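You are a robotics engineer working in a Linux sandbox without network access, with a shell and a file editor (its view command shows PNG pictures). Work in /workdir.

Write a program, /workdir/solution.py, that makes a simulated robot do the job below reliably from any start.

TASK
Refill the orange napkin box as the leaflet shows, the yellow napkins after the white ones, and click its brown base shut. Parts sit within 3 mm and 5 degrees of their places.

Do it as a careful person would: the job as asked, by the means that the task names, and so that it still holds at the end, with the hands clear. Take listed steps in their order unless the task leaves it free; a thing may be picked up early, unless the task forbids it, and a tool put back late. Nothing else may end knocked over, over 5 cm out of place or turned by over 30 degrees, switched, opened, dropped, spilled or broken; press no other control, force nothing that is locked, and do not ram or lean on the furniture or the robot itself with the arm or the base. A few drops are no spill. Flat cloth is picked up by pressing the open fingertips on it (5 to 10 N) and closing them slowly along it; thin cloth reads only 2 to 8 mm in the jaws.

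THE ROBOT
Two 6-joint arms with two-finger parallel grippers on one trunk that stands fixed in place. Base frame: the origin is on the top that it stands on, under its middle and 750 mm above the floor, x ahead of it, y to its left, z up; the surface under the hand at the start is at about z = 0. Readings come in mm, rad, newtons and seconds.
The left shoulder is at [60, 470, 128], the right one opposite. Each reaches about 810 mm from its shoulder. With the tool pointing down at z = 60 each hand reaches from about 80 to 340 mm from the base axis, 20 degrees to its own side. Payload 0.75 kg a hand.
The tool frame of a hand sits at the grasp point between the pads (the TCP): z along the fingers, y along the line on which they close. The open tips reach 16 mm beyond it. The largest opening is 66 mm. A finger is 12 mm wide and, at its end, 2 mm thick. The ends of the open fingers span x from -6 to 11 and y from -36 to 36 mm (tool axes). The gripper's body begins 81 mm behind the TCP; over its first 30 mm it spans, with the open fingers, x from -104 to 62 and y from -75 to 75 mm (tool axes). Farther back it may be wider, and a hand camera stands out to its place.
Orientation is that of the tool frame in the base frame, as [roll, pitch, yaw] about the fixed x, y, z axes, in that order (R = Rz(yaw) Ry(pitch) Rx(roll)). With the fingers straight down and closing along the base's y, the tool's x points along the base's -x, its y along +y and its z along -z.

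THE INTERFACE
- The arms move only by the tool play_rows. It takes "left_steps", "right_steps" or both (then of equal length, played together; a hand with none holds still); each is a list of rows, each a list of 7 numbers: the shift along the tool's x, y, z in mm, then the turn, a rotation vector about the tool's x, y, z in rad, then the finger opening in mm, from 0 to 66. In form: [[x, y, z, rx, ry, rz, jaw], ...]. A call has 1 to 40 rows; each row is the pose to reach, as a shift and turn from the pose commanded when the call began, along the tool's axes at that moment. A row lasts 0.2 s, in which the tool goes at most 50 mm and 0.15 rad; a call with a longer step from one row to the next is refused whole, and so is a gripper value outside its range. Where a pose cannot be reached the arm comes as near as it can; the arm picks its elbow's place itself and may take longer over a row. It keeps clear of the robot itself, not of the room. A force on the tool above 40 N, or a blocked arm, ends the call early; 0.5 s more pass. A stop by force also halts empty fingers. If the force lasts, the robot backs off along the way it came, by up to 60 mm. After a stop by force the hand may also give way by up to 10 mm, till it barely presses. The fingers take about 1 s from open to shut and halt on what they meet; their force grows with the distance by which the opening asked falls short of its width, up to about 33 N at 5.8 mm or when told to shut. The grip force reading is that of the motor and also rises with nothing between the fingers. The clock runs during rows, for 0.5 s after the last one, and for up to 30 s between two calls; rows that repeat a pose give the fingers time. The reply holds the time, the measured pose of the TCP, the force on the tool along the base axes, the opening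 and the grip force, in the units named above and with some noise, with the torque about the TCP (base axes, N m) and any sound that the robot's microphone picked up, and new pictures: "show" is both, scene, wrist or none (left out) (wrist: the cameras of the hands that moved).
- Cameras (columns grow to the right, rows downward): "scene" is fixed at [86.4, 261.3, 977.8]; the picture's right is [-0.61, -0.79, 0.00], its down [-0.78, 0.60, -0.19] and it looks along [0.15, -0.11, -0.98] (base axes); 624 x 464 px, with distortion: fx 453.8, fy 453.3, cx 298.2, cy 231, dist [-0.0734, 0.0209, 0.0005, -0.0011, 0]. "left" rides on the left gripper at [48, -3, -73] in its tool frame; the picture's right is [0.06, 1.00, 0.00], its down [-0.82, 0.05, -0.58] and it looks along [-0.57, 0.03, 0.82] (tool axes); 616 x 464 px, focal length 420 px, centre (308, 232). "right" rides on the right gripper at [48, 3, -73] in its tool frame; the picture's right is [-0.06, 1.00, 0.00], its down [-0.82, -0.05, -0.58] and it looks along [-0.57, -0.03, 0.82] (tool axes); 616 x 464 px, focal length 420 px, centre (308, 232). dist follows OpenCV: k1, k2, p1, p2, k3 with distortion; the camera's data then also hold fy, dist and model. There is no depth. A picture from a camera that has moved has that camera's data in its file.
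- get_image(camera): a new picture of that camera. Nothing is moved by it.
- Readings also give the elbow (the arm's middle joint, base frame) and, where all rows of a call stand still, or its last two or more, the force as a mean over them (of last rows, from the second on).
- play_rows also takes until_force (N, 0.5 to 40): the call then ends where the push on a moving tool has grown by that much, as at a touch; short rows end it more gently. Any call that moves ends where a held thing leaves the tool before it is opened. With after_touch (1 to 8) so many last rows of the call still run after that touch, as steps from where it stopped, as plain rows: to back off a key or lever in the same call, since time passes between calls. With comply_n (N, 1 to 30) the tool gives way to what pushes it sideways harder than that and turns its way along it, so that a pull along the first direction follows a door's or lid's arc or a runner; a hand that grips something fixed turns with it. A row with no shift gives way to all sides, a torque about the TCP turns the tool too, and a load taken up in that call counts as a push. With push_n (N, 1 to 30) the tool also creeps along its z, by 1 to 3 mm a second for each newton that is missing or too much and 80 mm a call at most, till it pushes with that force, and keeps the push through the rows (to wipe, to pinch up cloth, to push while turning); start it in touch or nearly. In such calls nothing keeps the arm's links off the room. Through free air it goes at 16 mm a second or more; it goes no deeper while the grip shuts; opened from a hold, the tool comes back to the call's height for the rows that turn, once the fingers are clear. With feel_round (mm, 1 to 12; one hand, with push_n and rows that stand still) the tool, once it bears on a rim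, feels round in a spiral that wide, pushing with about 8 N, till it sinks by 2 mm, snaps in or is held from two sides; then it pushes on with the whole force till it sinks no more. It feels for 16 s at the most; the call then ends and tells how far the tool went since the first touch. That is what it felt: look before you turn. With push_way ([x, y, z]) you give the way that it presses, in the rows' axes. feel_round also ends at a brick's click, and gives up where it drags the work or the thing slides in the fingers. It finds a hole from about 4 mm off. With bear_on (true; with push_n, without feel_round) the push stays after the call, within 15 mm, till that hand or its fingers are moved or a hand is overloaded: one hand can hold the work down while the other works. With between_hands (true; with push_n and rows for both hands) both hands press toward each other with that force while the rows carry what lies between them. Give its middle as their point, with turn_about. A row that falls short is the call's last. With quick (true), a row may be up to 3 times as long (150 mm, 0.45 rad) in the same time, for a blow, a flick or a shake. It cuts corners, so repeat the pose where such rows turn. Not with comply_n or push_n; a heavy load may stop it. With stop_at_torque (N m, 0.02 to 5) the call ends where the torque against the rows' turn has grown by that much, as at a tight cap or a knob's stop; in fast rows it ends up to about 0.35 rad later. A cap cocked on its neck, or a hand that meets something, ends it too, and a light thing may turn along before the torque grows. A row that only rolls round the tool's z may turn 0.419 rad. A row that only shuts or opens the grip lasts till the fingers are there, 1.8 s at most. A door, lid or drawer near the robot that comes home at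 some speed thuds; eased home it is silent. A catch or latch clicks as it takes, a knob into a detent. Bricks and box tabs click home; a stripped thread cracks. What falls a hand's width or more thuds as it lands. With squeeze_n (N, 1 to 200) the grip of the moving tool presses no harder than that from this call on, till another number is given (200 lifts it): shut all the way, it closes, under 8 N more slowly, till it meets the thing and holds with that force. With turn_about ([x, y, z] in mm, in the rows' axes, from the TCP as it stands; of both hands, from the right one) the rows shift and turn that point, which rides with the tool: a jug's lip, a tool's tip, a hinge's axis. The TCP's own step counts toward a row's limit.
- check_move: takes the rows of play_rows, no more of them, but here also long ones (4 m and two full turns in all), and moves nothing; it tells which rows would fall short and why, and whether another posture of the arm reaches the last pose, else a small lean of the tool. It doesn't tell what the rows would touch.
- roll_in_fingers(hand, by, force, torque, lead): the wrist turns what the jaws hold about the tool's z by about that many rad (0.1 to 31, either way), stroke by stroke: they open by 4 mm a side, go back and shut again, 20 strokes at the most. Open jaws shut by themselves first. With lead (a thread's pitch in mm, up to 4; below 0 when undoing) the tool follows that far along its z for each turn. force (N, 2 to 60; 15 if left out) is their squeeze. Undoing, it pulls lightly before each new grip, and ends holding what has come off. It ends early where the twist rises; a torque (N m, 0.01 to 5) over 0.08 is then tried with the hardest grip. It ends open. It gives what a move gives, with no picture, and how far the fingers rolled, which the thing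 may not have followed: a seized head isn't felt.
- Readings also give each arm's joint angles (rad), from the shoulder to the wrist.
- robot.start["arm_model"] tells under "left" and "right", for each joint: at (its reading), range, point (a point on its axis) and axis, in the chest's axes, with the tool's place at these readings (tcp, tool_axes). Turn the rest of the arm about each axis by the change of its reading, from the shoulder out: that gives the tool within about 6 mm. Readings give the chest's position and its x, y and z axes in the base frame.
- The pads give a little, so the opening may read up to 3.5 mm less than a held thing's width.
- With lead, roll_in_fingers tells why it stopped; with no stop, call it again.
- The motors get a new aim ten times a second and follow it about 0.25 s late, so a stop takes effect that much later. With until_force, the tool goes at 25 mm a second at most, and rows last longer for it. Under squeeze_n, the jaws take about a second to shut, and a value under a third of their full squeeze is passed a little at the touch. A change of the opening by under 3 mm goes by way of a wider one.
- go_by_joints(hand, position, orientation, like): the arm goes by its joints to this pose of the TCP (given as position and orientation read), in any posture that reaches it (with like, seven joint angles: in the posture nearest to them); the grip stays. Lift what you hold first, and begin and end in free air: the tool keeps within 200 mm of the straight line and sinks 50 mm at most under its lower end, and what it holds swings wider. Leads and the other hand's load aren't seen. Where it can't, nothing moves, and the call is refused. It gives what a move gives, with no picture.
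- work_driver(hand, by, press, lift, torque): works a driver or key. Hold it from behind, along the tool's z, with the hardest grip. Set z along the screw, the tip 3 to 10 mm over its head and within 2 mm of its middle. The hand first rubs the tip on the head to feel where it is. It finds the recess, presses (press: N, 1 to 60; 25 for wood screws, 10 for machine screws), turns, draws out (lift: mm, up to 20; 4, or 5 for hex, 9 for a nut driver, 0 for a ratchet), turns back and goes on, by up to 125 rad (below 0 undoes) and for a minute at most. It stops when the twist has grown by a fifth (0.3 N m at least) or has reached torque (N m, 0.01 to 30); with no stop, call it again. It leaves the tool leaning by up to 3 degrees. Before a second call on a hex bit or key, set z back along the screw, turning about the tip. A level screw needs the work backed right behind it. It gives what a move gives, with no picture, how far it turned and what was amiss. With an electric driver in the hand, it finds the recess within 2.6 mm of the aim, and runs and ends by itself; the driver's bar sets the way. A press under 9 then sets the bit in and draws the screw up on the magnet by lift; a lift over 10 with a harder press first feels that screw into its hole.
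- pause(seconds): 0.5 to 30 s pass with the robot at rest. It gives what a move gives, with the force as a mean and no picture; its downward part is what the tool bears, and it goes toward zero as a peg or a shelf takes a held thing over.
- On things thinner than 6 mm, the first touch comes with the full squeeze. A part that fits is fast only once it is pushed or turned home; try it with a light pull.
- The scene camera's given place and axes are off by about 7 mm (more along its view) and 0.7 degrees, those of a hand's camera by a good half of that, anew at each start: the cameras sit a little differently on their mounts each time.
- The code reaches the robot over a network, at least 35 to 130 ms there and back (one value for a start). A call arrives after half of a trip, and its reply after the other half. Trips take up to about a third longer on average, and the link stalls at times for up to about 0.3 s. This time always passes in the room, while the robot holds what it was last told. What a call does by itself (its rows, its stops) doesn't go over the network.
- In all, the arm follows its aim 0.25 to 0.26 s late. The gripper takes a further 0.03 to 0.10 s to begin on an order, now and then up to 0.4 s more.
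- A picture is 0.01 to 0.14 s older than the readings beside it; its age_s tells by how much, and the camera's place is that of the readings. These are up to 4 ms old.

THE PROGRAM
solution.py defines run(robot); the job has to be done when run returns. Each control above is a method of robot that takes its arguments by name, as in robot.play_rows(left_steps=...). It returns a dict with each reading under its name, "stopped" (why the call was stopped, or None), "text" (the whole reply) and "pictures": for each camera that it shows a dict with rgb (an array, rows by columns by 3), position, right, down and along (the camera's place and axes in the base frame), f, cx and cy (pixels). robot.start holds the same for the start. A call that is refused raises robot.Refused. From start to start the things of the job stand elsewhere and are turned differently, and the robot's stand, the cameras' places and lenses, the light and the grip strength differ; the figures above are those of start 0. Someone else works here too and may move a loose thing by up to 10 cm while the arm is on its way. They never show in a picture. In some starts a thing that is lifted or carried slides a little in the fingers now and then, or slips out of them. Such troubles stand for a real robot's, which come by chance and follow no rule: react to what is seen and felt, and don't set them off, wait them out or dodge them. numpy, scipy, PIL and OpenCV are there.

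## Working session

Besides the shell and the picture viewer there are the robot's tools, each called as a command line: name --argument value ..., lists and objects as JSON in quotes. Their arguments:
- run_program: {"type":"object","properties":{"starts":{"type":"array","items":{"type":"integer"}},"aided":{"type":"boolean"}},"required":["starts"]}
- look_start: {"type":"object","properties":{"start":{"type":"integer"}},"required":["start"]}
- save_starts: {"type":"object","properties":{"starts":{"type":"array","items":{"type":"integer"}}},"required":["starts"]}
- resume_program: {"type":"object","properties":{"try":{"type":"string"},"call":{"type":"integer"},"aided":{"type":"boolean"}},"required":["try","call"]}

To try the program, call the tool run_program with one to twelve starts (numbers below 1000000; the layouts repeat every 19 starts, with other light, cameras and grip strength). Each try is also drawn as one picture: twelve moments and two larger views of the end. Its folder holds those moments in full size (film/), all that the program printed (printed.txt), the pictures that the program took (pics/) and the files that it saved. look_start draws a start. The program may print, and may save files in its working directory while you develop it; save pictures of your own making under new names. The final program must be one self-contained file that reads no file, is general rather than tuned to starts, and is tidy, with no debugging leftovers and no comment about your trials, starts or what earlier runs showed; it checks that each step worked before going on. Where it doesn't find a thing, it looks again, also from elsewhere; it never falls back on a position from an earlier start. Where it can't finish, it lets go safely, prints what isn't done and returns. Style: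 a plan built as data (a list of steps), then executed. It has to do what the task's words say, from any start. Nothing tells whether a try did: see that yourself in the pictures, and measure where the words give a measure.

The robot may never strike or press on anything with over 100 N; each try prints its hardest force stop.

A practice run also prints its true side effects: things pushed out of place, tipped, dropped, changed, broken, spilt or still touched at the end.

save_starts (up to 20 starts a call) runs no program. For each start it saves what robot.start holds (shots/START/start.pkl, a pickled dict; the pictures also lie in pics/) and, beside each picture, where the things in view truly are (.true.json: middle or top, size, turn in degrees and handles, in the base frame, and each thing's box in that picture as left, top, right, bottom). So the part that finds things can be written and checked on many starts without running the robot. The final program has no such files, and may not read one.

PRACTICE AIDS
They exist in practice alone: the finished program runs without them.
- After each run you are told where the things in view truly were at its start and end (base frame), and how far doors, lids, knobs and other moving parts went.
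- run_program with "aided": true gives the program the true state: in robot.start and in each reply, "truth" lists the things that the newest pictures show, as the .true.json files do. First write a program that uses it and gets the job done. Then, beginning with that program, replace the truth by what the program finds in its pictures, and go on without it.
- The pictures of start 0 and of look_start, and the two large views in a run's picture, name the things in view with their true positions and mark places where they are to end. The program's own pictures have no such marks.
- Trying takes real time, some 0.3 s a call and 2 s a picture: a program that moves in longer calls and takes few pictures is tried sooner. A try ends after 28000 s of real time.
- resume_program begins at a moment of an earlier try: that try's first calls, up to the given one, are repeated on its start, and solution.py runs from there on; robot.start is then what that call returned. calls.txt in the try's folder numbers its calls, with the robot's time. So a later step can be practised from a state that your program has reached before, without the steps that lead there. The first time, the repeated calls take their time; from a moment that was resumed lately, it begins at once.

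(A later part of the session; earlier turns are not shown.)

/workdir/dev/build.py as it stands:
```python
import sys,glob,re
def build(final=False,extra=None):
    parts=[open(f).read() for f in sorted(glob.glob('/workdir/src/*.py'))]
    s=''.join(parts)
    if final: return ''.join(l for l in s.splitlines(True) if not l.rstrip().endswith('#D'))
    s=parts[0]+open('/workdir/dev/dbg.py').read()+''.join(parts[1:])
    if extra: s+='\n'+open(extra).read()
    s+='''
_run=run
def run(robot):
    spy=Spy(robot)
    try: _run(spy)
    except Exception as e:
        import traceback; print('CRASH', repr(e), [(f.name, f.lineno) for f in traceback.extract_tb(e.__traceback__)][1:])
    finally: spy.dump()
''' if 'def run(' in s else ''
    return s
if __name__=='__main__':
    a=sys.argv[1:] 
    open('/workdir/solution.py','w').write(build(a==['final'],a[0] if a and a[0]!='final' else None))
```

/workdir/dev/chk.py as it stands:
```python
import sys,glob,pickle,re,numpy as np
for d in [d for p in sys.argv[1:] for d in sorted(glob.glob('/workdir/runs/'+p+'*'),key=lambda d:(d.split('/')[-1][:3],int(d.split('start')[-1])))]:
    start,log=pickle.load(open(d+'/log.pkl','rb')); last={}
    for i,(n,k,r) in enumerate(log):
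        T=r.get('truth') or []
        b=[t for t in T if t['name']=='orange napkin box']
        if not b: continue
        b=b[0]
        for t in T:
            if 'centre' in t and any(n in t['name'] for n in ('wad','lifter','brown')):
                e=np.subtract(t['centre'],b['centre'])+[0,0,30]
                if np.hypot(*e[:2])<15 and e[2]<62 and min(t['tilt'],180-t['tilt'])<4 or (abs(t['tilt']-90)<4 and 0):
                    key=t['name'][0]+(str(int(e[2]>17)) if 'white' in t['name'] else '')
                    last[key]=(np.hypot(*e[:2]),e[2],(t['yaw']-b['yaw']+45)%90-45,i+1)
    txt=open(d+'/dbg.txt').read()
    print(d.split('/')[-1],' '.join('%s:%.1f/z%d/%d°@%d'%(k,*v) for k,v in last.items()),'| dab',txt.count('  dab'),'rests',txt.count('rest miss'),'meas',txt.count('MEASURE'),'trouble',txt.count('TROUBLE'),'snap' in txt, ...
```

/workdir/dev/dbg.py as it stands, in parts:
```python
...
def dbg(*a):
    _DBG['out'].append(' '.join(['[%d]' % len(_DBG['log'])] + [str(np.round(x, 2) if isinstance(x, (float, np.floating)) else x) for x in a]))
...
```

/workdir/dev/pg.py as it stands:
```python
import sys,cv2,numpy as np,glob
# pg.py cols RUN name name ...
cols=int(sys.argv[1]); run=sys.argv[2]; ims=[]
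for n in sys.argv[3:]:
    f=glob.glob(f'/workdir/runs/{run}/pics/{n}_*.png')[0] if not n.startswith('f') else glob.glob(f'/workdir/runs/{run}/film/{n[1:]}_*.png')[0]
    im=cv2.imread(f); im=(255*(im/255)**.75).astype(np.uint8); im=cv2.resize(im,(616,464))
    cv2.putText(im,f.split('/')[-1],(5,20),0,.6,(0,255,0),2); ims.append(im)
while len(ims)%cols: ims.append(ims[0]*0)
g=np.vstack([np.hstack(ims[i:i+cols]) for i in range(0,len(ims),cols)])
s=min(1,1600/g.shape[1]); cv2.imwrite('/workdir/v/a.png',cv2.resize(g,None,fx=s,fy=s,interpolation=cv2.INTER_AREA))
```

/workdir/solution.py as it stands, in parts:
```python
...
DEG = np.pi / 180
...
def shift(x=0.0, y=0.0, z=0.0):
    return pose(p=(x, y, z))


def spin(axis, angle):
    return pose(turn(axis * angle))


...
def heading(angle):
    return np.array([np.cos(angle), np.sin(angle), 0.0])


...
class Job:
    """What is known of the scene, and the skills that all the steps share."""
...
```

View /workdir/runs/032_start505/film.png

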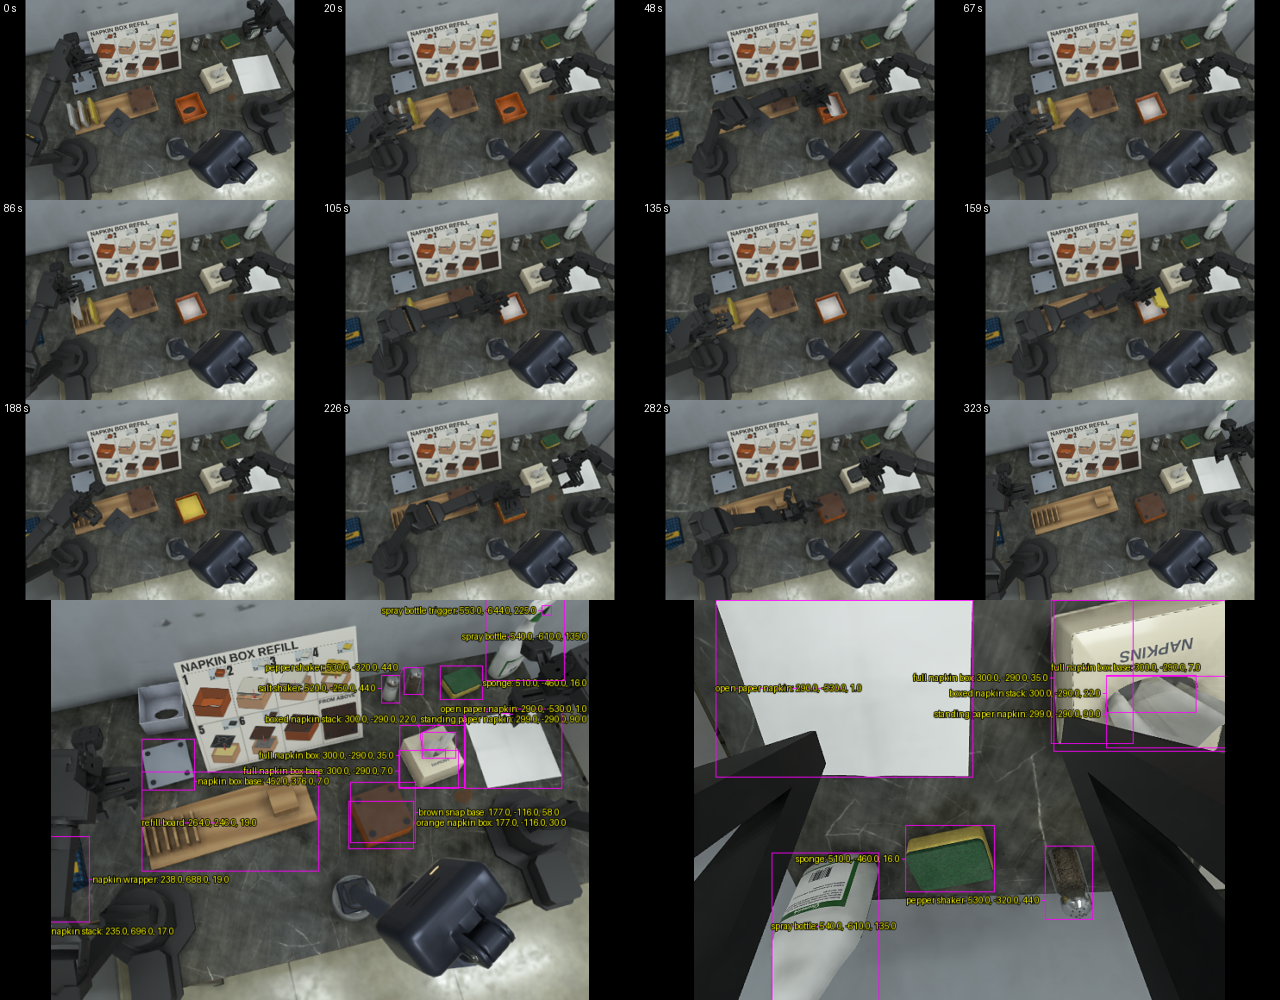

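```bash
cd /workdir; python3 dev/pg.py 3 032_start505 042 091 127 166 175 217
```

```text
(no output)
```

View /workdir/v/a.png

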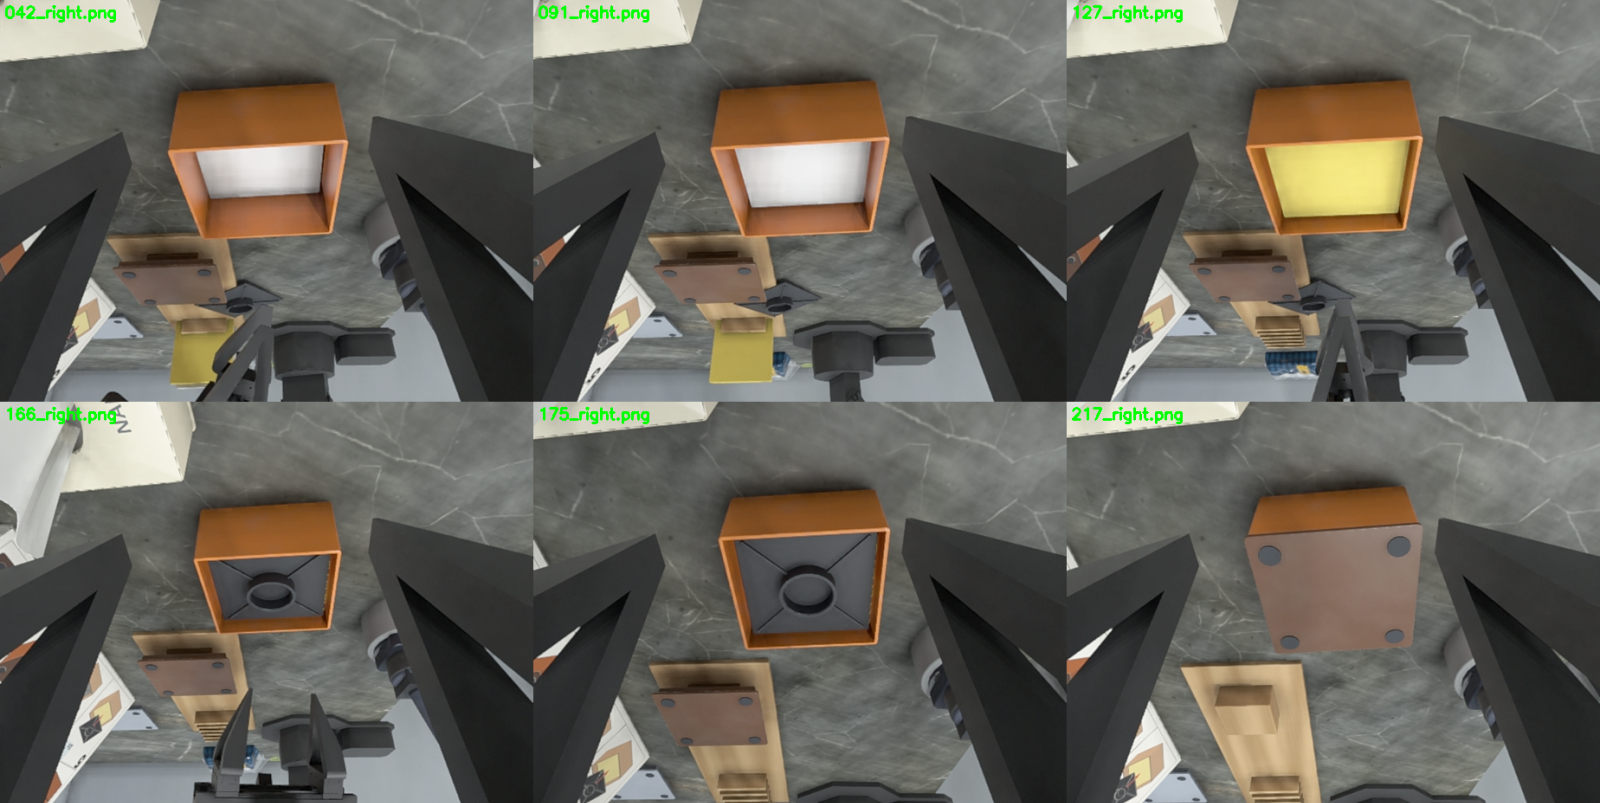

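```bash
cd /workdir; cat dev/drop.py | head -40; cat > dev/wrongbox.py <<'E'

_pinch = Job.pinch
_count = [0]
def pinch(self, part, approach, lift):
    _pinch(self, part, approach, lift)
    _count[0] += 1
    seed = int(abs(self.robot.start['left_position'][0] * 10 + self.robot.start['right_position'][1] * 10))
    rng = np.random.default_rng(seed + _count[0])
    if not getattr(part, 'faked', False) and (_count[0] + seed) % 5 in (0, 1, 3):
        part.faked = True
        d = heading(rng.uniform(0, 6.28)) * rng.uniform(35, 100)
        a = rng.uniform(-20, 20)
        self.box = shift(*d) @ self.box @ spin(Z, a * DEG)
        print('FAKE', part.name, d.round(), round(a))
        dbg('FAKE', part.name, d.round(), round(a))
Job.pinch = pinch
E
python3 dev/build.py dev/wrongbox.py; tail -32 solution.py
```

```text
DROP = {'lifter plate', 'brown base'}
_swing = Arm.swing
def swing(self, q, splits=2):
    import sys
    f = sys._getframe(1)
    if self.hand == 'left' and self.jaw == 0 and f.f_code.co_name == 'travel' and f.f_back.f_code.co_name == 'load':
        part = f.f_back.f_locals['part']
        if part.name in DROP:
            DROP.discard(part.name)
            rng = np.random.default_rng(int(self.robot.start['pictures']['scene']['rgb'].sum()) + len(DROP))
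            frac = rng.uniform(.25, 1.05)
            qq = self.q + frac * (q - self.q)
            n = int(max(np.linalg.norm(self.chain.forward(qq)[0][:3, 3] - self.reading[:3, 3]) / 30, np.abs(qq - self.q).max() / .1)) + 3
            poses = []
            for k in np.linspace(self.q, qq, n)[1:]:
                poses += between(poses[-1] if poses else self.command, self.chain.forward(k + self.drag.lead(k))[0], 48, .14)
            poses = poses[:40]
            self.play(poses, [0] * (len(poses) - 2) + [66] * 2)
            self.grip(0)
            dbg('DROPPED', part.name, frac, self.tool[:3, 3])
            raise Trouble('test drop of the ' + part.name)
    return _swing(self, q, splits)
Arm.swing = swing
            try:
                job.let_go()
            except (Trouble, robot.Refused) as trouble:
                print(f'could not clear the hands: {trouble}')
            print('Not done:', '; '.join(step[0] for step in plan[done:]))
            return
    print('The box is refilled and its base is shut.')


_pinch = Job.pinch
_count = [0]
def pinch(self, part, approach, lift):
    _pinch(self, part, approach, lift)
    _count[0] += 1
    seed = int(abs(self.robot.start['left_position'][0] * 10 + self.robot.start['right_position'][1] * 10))
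    rng = np.random.default_rng(seed + _count[0])
    if not getattr(part, 'faked', False) and (_count[0] + seed) % 5 in (0, 1, 3):
        part.faked = True
        d = heading(rng.uniform(0, 6.28)) * rng.uniform(35, 100)
        a = rng.uniform(-20, 20)
        self.box = shift(*d) @ self.box @ spin(Z, a * DEG)
        print('FAKE', part.name, d.round(), round(a))
        dbg('FAKE', part.name, d.round(), round(a))
Job.pinch = pinch

_run=run
def run(robot):
    spy=Spy(robot)
    try: _run(spy)
    except Exception as e:
        import traceback; print('CRASH', repr(e), [(f.name, f.lineno) for f in traceback.extract_tb(e.__traceback__)][1:])
    finally: spy.dump()
```

run_program --starts '[440,441,442,443]' --aided true

```text
start 440: the program ran to its end; ended at 388 s after 219 calls; force stops 0; side effects: none; picture: runs/033_start440/film.png
truly, at the start (base frame, mm): orange napkin box middle [221.0, -128.0, 30.0], turned -151.0 degrees; white napkin wad middle [310.0, 405.0, 61.0], turned -90.0 degrees; white napkin wad middle [310.0, 357.0, 61.0], turned -90.0 degrees; yellow napkin wad middle [310.0, 309.0, 61.0], turned -90.0 degrees; lifter plate middle [305.0, 192.0, 15.0], turned -179.0 degrees; brown snap base middle [310.0, 73.0, 36.0], turned -90.0 degrees; refill board middle [310.0, 215.0, 19.0], turned -90.0 degrees; napkin box leaflet middle [534.0, 53.0, 133.0], turned -92.0 degrees; standing paper napkin middle [349.0, -290.0, 90.0], its own corners [[348.0, -258.0, 40.0], [353.0, -322.0, 40.0], [355.0, -332.0, 138.0], [342.0, -248.0, 138.0]], 8% lying open; full napkin box middle [350.0, -290.0, 35.0], turned -82.0 degrees; boxed napkin stack middle [350.0, -290.0, 22.0]; full napkin box base middle [350.0, -290.0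, 7.0], turned -82.0 degrees; napkin box base middle [484.0, 462.0, 7.0], turned -103.0 degrees; napkin box middle [632.0, 404.0, 30.0], turned -109.0 degrees; salt shaker middle [570.0, -250.0, 44.0], turned -90.0 degrees
truly, at the end (base frame, mm): orange napkin box middle [220.0, -129.0, 30.0], turned -149.0 degrees; lifter plate middle [219.0, -130.0, 51.0], turned 121.0 degrees; brown snap base middle [220.0, -129.0, 58.0], turned -149.0 degrees; standing paper napkin middle [349.0, -290.0, 90.0], its own corners [[348.0, -258.0, 40.0], [353.0, -322.0, 40.0], [355.0, -332.0, 138.0], [342.0, -248.0, 138.0]], 8% lying open; full napkin box middle [350.0, -290.0, 35.0], turned -82.0 degrees; open paper napkin middle [340.0, -530.0, 1.0], its own corners [[243.0, -418.0, 0.0], [228.0, -627.0, 0.0], [437.0, -642.0, 0.0], [452.0, -433.0, 0.0]], 100% lying open; boxed napkin stack middle [350.0, -290.0, 22.0]; full napkin box base middle [350.0, -290.0, 7.0], turned -82.0 degrees; refill board middle [310.0, 215.0, 19.0], turned -90.0 degrees; napkin box base middle [484.0, 462.0, 7.0], turned -103.0 degrees; napkin wrapper middle [288.0, 688.0, 19.0]; napkin stack middle [285.0, 696.0, 17.0]; sponge middle [560.0, -460.0, 16.0]; pepper shaker middle [580.0, -320.0, 44.0], turned -90.0 degrees; spray bottle middle [590.0, -610.0, 135.0], turned 110.0 degrees; salt shaker middle [570.0, -250.0, 44.0], turned -90.0 degrees
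FAKE white wad [-29.  55.   0.] -19
lay the first white wad in the box: lost sight of the white wad or the box
FAKE white wad [ 28. -33.   0.] 0
FAKE lifter plate [10. 46.  0.] -9
The box is refilled and its base is shut.

start 441: the program ran to its end; ended at 360 s after 202 calls; force stops 0; side effects: none; picture: runs/033_start441/film.png
truly, at the start (base frame, mm): orange napkin box middle [264.0, -95.0, 30.0], turned -75.0 degrees; white napkin wad middle [249.0, 439.0, 61.0], turned -91.0 degrees; white napkin wad middle [250.0, 391.0, 61.0], turned -90.0 degrees; yellow napkin wad middle [252.0, 343.0, 61.0], turned -90.0 degrees; lifter plate middle [305.0, 248.0, 15.0], turned -47.0 degrees; brown snap base middle [261.0, 107.0, 36.0], turned -88.0 degrees; sponge middle [510.0, -460.0, 16.0]; spray bottle middle [540.0, -610.0, 135.0], turned 110.0 degrees; standing paper napkin middle [299.0, -290.0, 90.0], its own corners [[298.0, -258.0, 40.0], [303.0, -322.0, 40.0], [305.0, -332.0, 138.0], [292.0, -248.0, 138.0]], 8% lying open; open paper napkin middle [290.0, -530.0, 1.0], its own corners [[193.0, -418.0, 0.0], [178.0, -627.0, 0.0], [387.0, -642.0, 0.0], [402.0, -433.0, 0.0]], 100% lying open; full napkin box middle [300.0, -290.0, 35.0], turned -82.0 degrees; pepper shaker middle [530.0, -320.0, 44.0], turned -90.0 degrees; full napkin box base middle [300.0, -290.0, 7.0], turned -82.0 degrees; salt shaker middle [520.0, -250.0, 44.0], turned -90.0 degrees; napkin box base middle [449.0, 432.0, 7.0], turned -111.0 degrees; refill board middle [255.0, 249.0, 19.0], turned -88.0 degrees
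truly, at the end (base frame, mm): orange napkin box middle [264.0, -96.0, 30.0], turned -76.0 degrees; lifter plate middle [264.0, -98.0, 51.0], turned -167.0 degrees; brown snap base middle [264.0, -96.0, 58.0], turned -76.0 degrees; standing paper napkin middle [299.0, -290.0, 90.0], its own corners [[298.0, -258.0, 40.0], [303.0, -322.0, 40.0], [305.0, -332.0, 138.0], [292.0, -248.0, 138.0]], 8% lying open; full napkin box middle [300.0, -290.0, 35.0], turned -82.0 degrees; boxed napkin stack middle [300.0, -290.0, 22.0]; open paper napkin middle [290.0, -530.0, 1.0], its own corners [[193.0, -418.0, 0.0], [178.0, -627.0, 0.0], [387.0, -642.0, 0.0], [402.0, -433.0, 0.0]], 100% lying open; full napkin box base middle [300.0, -290.0, 7.0], turned -82.0 degrees; refill board middle [255.0, 249.0, 19.0], turned -88.0 degrees; napkin box base middle [449.0, 432.0, 7.0], turned -111.0 degrees; napkin wrapper middle [238.0, 688.0, 19.0]; napkin stack middle [235.0, 696.0, 17.0]; sponge middle [510.0, -460.0, 16.0]; pepper shaker middle [530.0, -320.0, 44.0], turned -90.0 degrees; spray bottle middle [540.0, -610.0, 135.0], turned 110.0 degrees; salt shaker middle [520.0, -250.0, 44.0], turned -90.0 degrees
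FAKE white wad [54. 56.  0.] -14
FAKE yellow wad [36. 54.  0.] -4
FAKE brown base [ 56. -18.   0.] 7
The box is refilled and its base is shut.

start 442: the program ran to its end; ended at 393 s after 217 calls; force stops 0; side effects: none; picture: runs/033_start442/film.png
truly, at the start (base frame, mm): orange napkin box middle [261.0, -56.0, 30.0], turned -142.0 degrees; white napkin wad middle [252.0, 490.0, 61.0], turned -88.0 degrees; white napkin wad middle [253.0, 443.0, 61.0], turned -88.0 degrees; yellow napkin wad middle [256.0, 395.0, 61.0], turned -88.0 degrees; lifter plate middle [288.0, 303.0, 15.0], turned -53.0 degrees; brown snap base middle [268.0, 159.0, 36.0], turned -87.0 degrees; spray bottle middle [540.0, -560.0, 135.0], turned 110.0 degrees; sponge middle [510.0, -410.0, 16.0]; open paper napkin middle [290.0, -480.0, 1.0], its own corners [[193.0, -368.0, 0.0], [178.0, -577.0, 0.0], [387.0, -592.0, 0.0], [402.0, -383.0, 0.0]], 100% lying open; refill board middle [261.0, 301.0, 19.0], turned -87.0 degrees; standing paper napkin middle [299.0, -240.0, 90.0], its own corners [[298.0, -208.0, 40.0], [303.0, -272.0, 40.0], [305.0, -282.0, 138.0], [292.0, -198.0, 138.0]], 8% lying open; napkin box base middle [452.0, 464.0, 7.0], turned -84.0 degrees; pepper shaker middle [530.0, -270.0, 44.0], turned -90.0 degrees; full napkin box middle [300.0, -240.0, 35.0], turned -82.0 degrees; boxed napkin stack middle [300.0, -240.0, 22.0]; full napkin box base middle [300.0, -240.0, 7.0], turned -82.0 degrees
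truly, at the end (base frame, mm): orange napkin box middle [267.0, -55.0, 30.0], turned -139.0 degrees; lifter plate middle [267.0, -56.0, 51.0], turned -139.0 degrees; brown snap base middle [267.0, -55.0, 58.0], turned -49.0 degrees; standing paper napkin middle [299.0, -240.0, 90.0], its own corners [[298.0, -208.0, 40.0], [303.0, -272.0, 40.0], [305.0, -282.0, 138.0], [292.0, -198.0, 138.0]], 8% lying open; open paper napkin middle [290.0, -480.0, 1.0], its own corners [[193.0, -368.0, 0.0], [178.0, -577.0, 0.0], [387.0, -592.0, 0.0], [402.0, -383.0, 0.0]], 100% lying open; refill board middle [261.0, 301.0, 19.0], turned -87.0 degrees; full napkin box middle [300.0, -240.0, 35.0], turned -82.0 degrees; boxed napkin stack middle [300.0, -240.0, 22.0]; full napkin box base middle [300.0, -240.0, 7.0], turned -82.0 degrees; napkin box base middle [452.0, 464.0, 7.0], turned -84.0 degrees; spray bottle trigger middle [553.0, -594.0, 225.0], turned to -0.0 degrees (shut 0.0, open 20.0); sponge middle [510.0, -410.0, 16.0]; spray bottle middle [540.0, -560.0, 135.0], turned 110.0 degrees; napkin wrapper middle [238.0, 738.0, 19.0]; napkin stack middle [235.0, 746.0, 17.0]; pepper shaker middle [530.0, -270.0, 44.0], turned -90.0 degrees
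truly, parts that move: spray bottle trigger turns from 0 (shut) to 20 (open) degrees: -0 at the start, -0 to -0 on the way, -0 at the end
FAKE white wad [27. 72.  0.] -18
lay the first white wad in the box: lost sight of the white wad or the box
FAKE yellow wad [-87.  -4.   0.] 9
lay the yellow wad in the box: lost sight of the yellow wad or the box
FAKE lifter plate [15. 38.  0.] 3
The box is refilled and its base is shut.

start 443: the program ran to its end; ended at 391 s after 225 calls; force stops 0; side effects: none; picture: runs/033_start443/film.png
truly, at the start (base frame, mm): orange napkin box middle [270.0, -95.0, 30.0], turned 35.0 degrees; white napkin wad middle [334.0, 432.0, 61.0], turned -97.0 degrees; white napkin wad middle [329.0, 384.0, 61.0], turned -97.0 degrees; yellow napkin wad middle [324.0, 336.0, 61.0], turned -97.0 degrees; lifter plate middle [344.0, 216.0, 15.0], turned 10.0 degrees; brown snap base middle [301.0, 102.0, 36.0], turned -96.0 degrees; standing paper napkin middle [349.0, -290.0, 90.0], its own corners [[348.0, -258.0, 40.0], [353.0, -322.0, 40.0], [355.0, -332.0, 138.0], [342.0, -248.0, 138.0]], 8% lying open; open paper napkin middle [340.0, -530.0, 1.0], its own corners [[243.0, -418.0, 0.0], [228.0, -627.0, 0.0], [437.0, -642.0, 0.0], [452.0, -433.0, 0.0]], 100% lying open; full napkin box middle [350.0, -290.0, 35.0], turned -82.0 degrees; sponge middle [560.0, -460.0, 16.0]; boxed napkin stack middle [350.0, -290.0, 22.0]; spray bottle middle [590.0, -610.0, 135.0], turned 110.0 degrees; refill board middle [315.0, 243.0, 19.0], turned -96.0 degrees; full napkin box base middle [350.0, -290.0, 7.0], turned -82.0 degrees; pepper shaker middle [580.0, -320.0, 44.0], turned -90.0 degrees; salt shaker middle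 [570.0, -250.0, 44.0], turned -90.0 degrees
truly, at the end (base frame, mm): orange napkin box middle [273.0, -96.0, 30.0], turned 36.0 degrees; lifter plate middle [273.0, -95.0, 51.0], turned -54.0 degrees; brown snap base middle [273.0, -96.0, 58.0], turned -54.0 degrees; standing paper napkin middle [349.0, -290.0, 90.0], its own corners [[348.0, -258.0, 40.0], [353.0, -322.0, 40.0], [355.0, -332.0, 138.0], [342.0, -248.0, 138.0]], 8% lying open; full napkin box middle [350.0, -290.0, 35.0], turned -82.0 degrees; open paper napkin middle [340.0, -530.0, 1.0], its own corners [[243.0, -418.0, 0.0], [228.0, -627.0, 0.0], [437.0, -642.0, 0.0], [452.0, -433.0, 0.0]], 100% lying open; boxed napkin stack middle [350.0, -290.0, 22.0]; full napkin box base middle [350.0, -290.0, 7.0], turned -82.0 degrees; refill board middle [315.0, 243.0, 19.0], turned -96.0 degrees; napkin wrapper middle [288.0, 688.0, 19.0]; napkin stack middle [285.0, 696.0, 17.0]; napkin box base middle [501.0, 403.0, 7.0], turned -84.0 degrees; sponge middle [560.0, -460.0, 16.0]; pepper shaker middle [580.0, -320.0, 44.0], turned -90.0 degrees; spray bottle middle [590.0, -610.0, 135.0], turned 110.0 degrees; salt shaker middle [570.0, -250.0, 44.0], turned -90.0 degrees
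FAKE white wad [ 35. -24.   0.] 10
lay the first white wad in the box: lost sight of the white wad or the box
FAKE yellow wad [-5. 56.  0.] 15
FAKE lifter plate [-75. -31.   0.] -3
lay the lifter plate on the wads: lost sight of the lifter plate or the box
The box is refilled and its base is shut.
```

```bash
cd /workdir; export OMP_NUM_THREADS=1 OPENBLAS_NUM_THREADS=1; python3 dev/chk.py 033; python3 dev/build.py final; cmp solution.py final_032.py && echo same
```

```text
033_start440 w0:1.0/z9/0°@219 w1:1.4/z23/0°@219 y:1.0/z37/0°@219 l:1.4/z51/0°@219 b:0.0/z58/0°@219 | dab 2 rests 8 meas 8 trouble 1 True False
033_start441 w0:1.0/z9/0°@202 w1:1.0/z23/0°@202 y:1.0/z37/-1°@202 l:2.0/z51/-1°@202 b:0.0/z58/0°@202 | dab 1 rests 10 meas 7 trouble 0 True False
033_start442 w0:2.0/z9/0°@216 w1:0.0/z23/0°@216 y:1.0/z37/-1°@216 l:1.0/z51/0°@216 b:0.0/z58/0°@216 | dab 1 rests 6 meas 7 trouble 2 True False
033_start443 w0:1.4/z9/0°@224 w1:1.0/z23/-1°@224 y:2.2/z37/0°@224 l:1.0/z51/0°@224 b:0.0/z58/0°@224 | dab 1 rests 8 meas 7 trouble 2 True False
same
```

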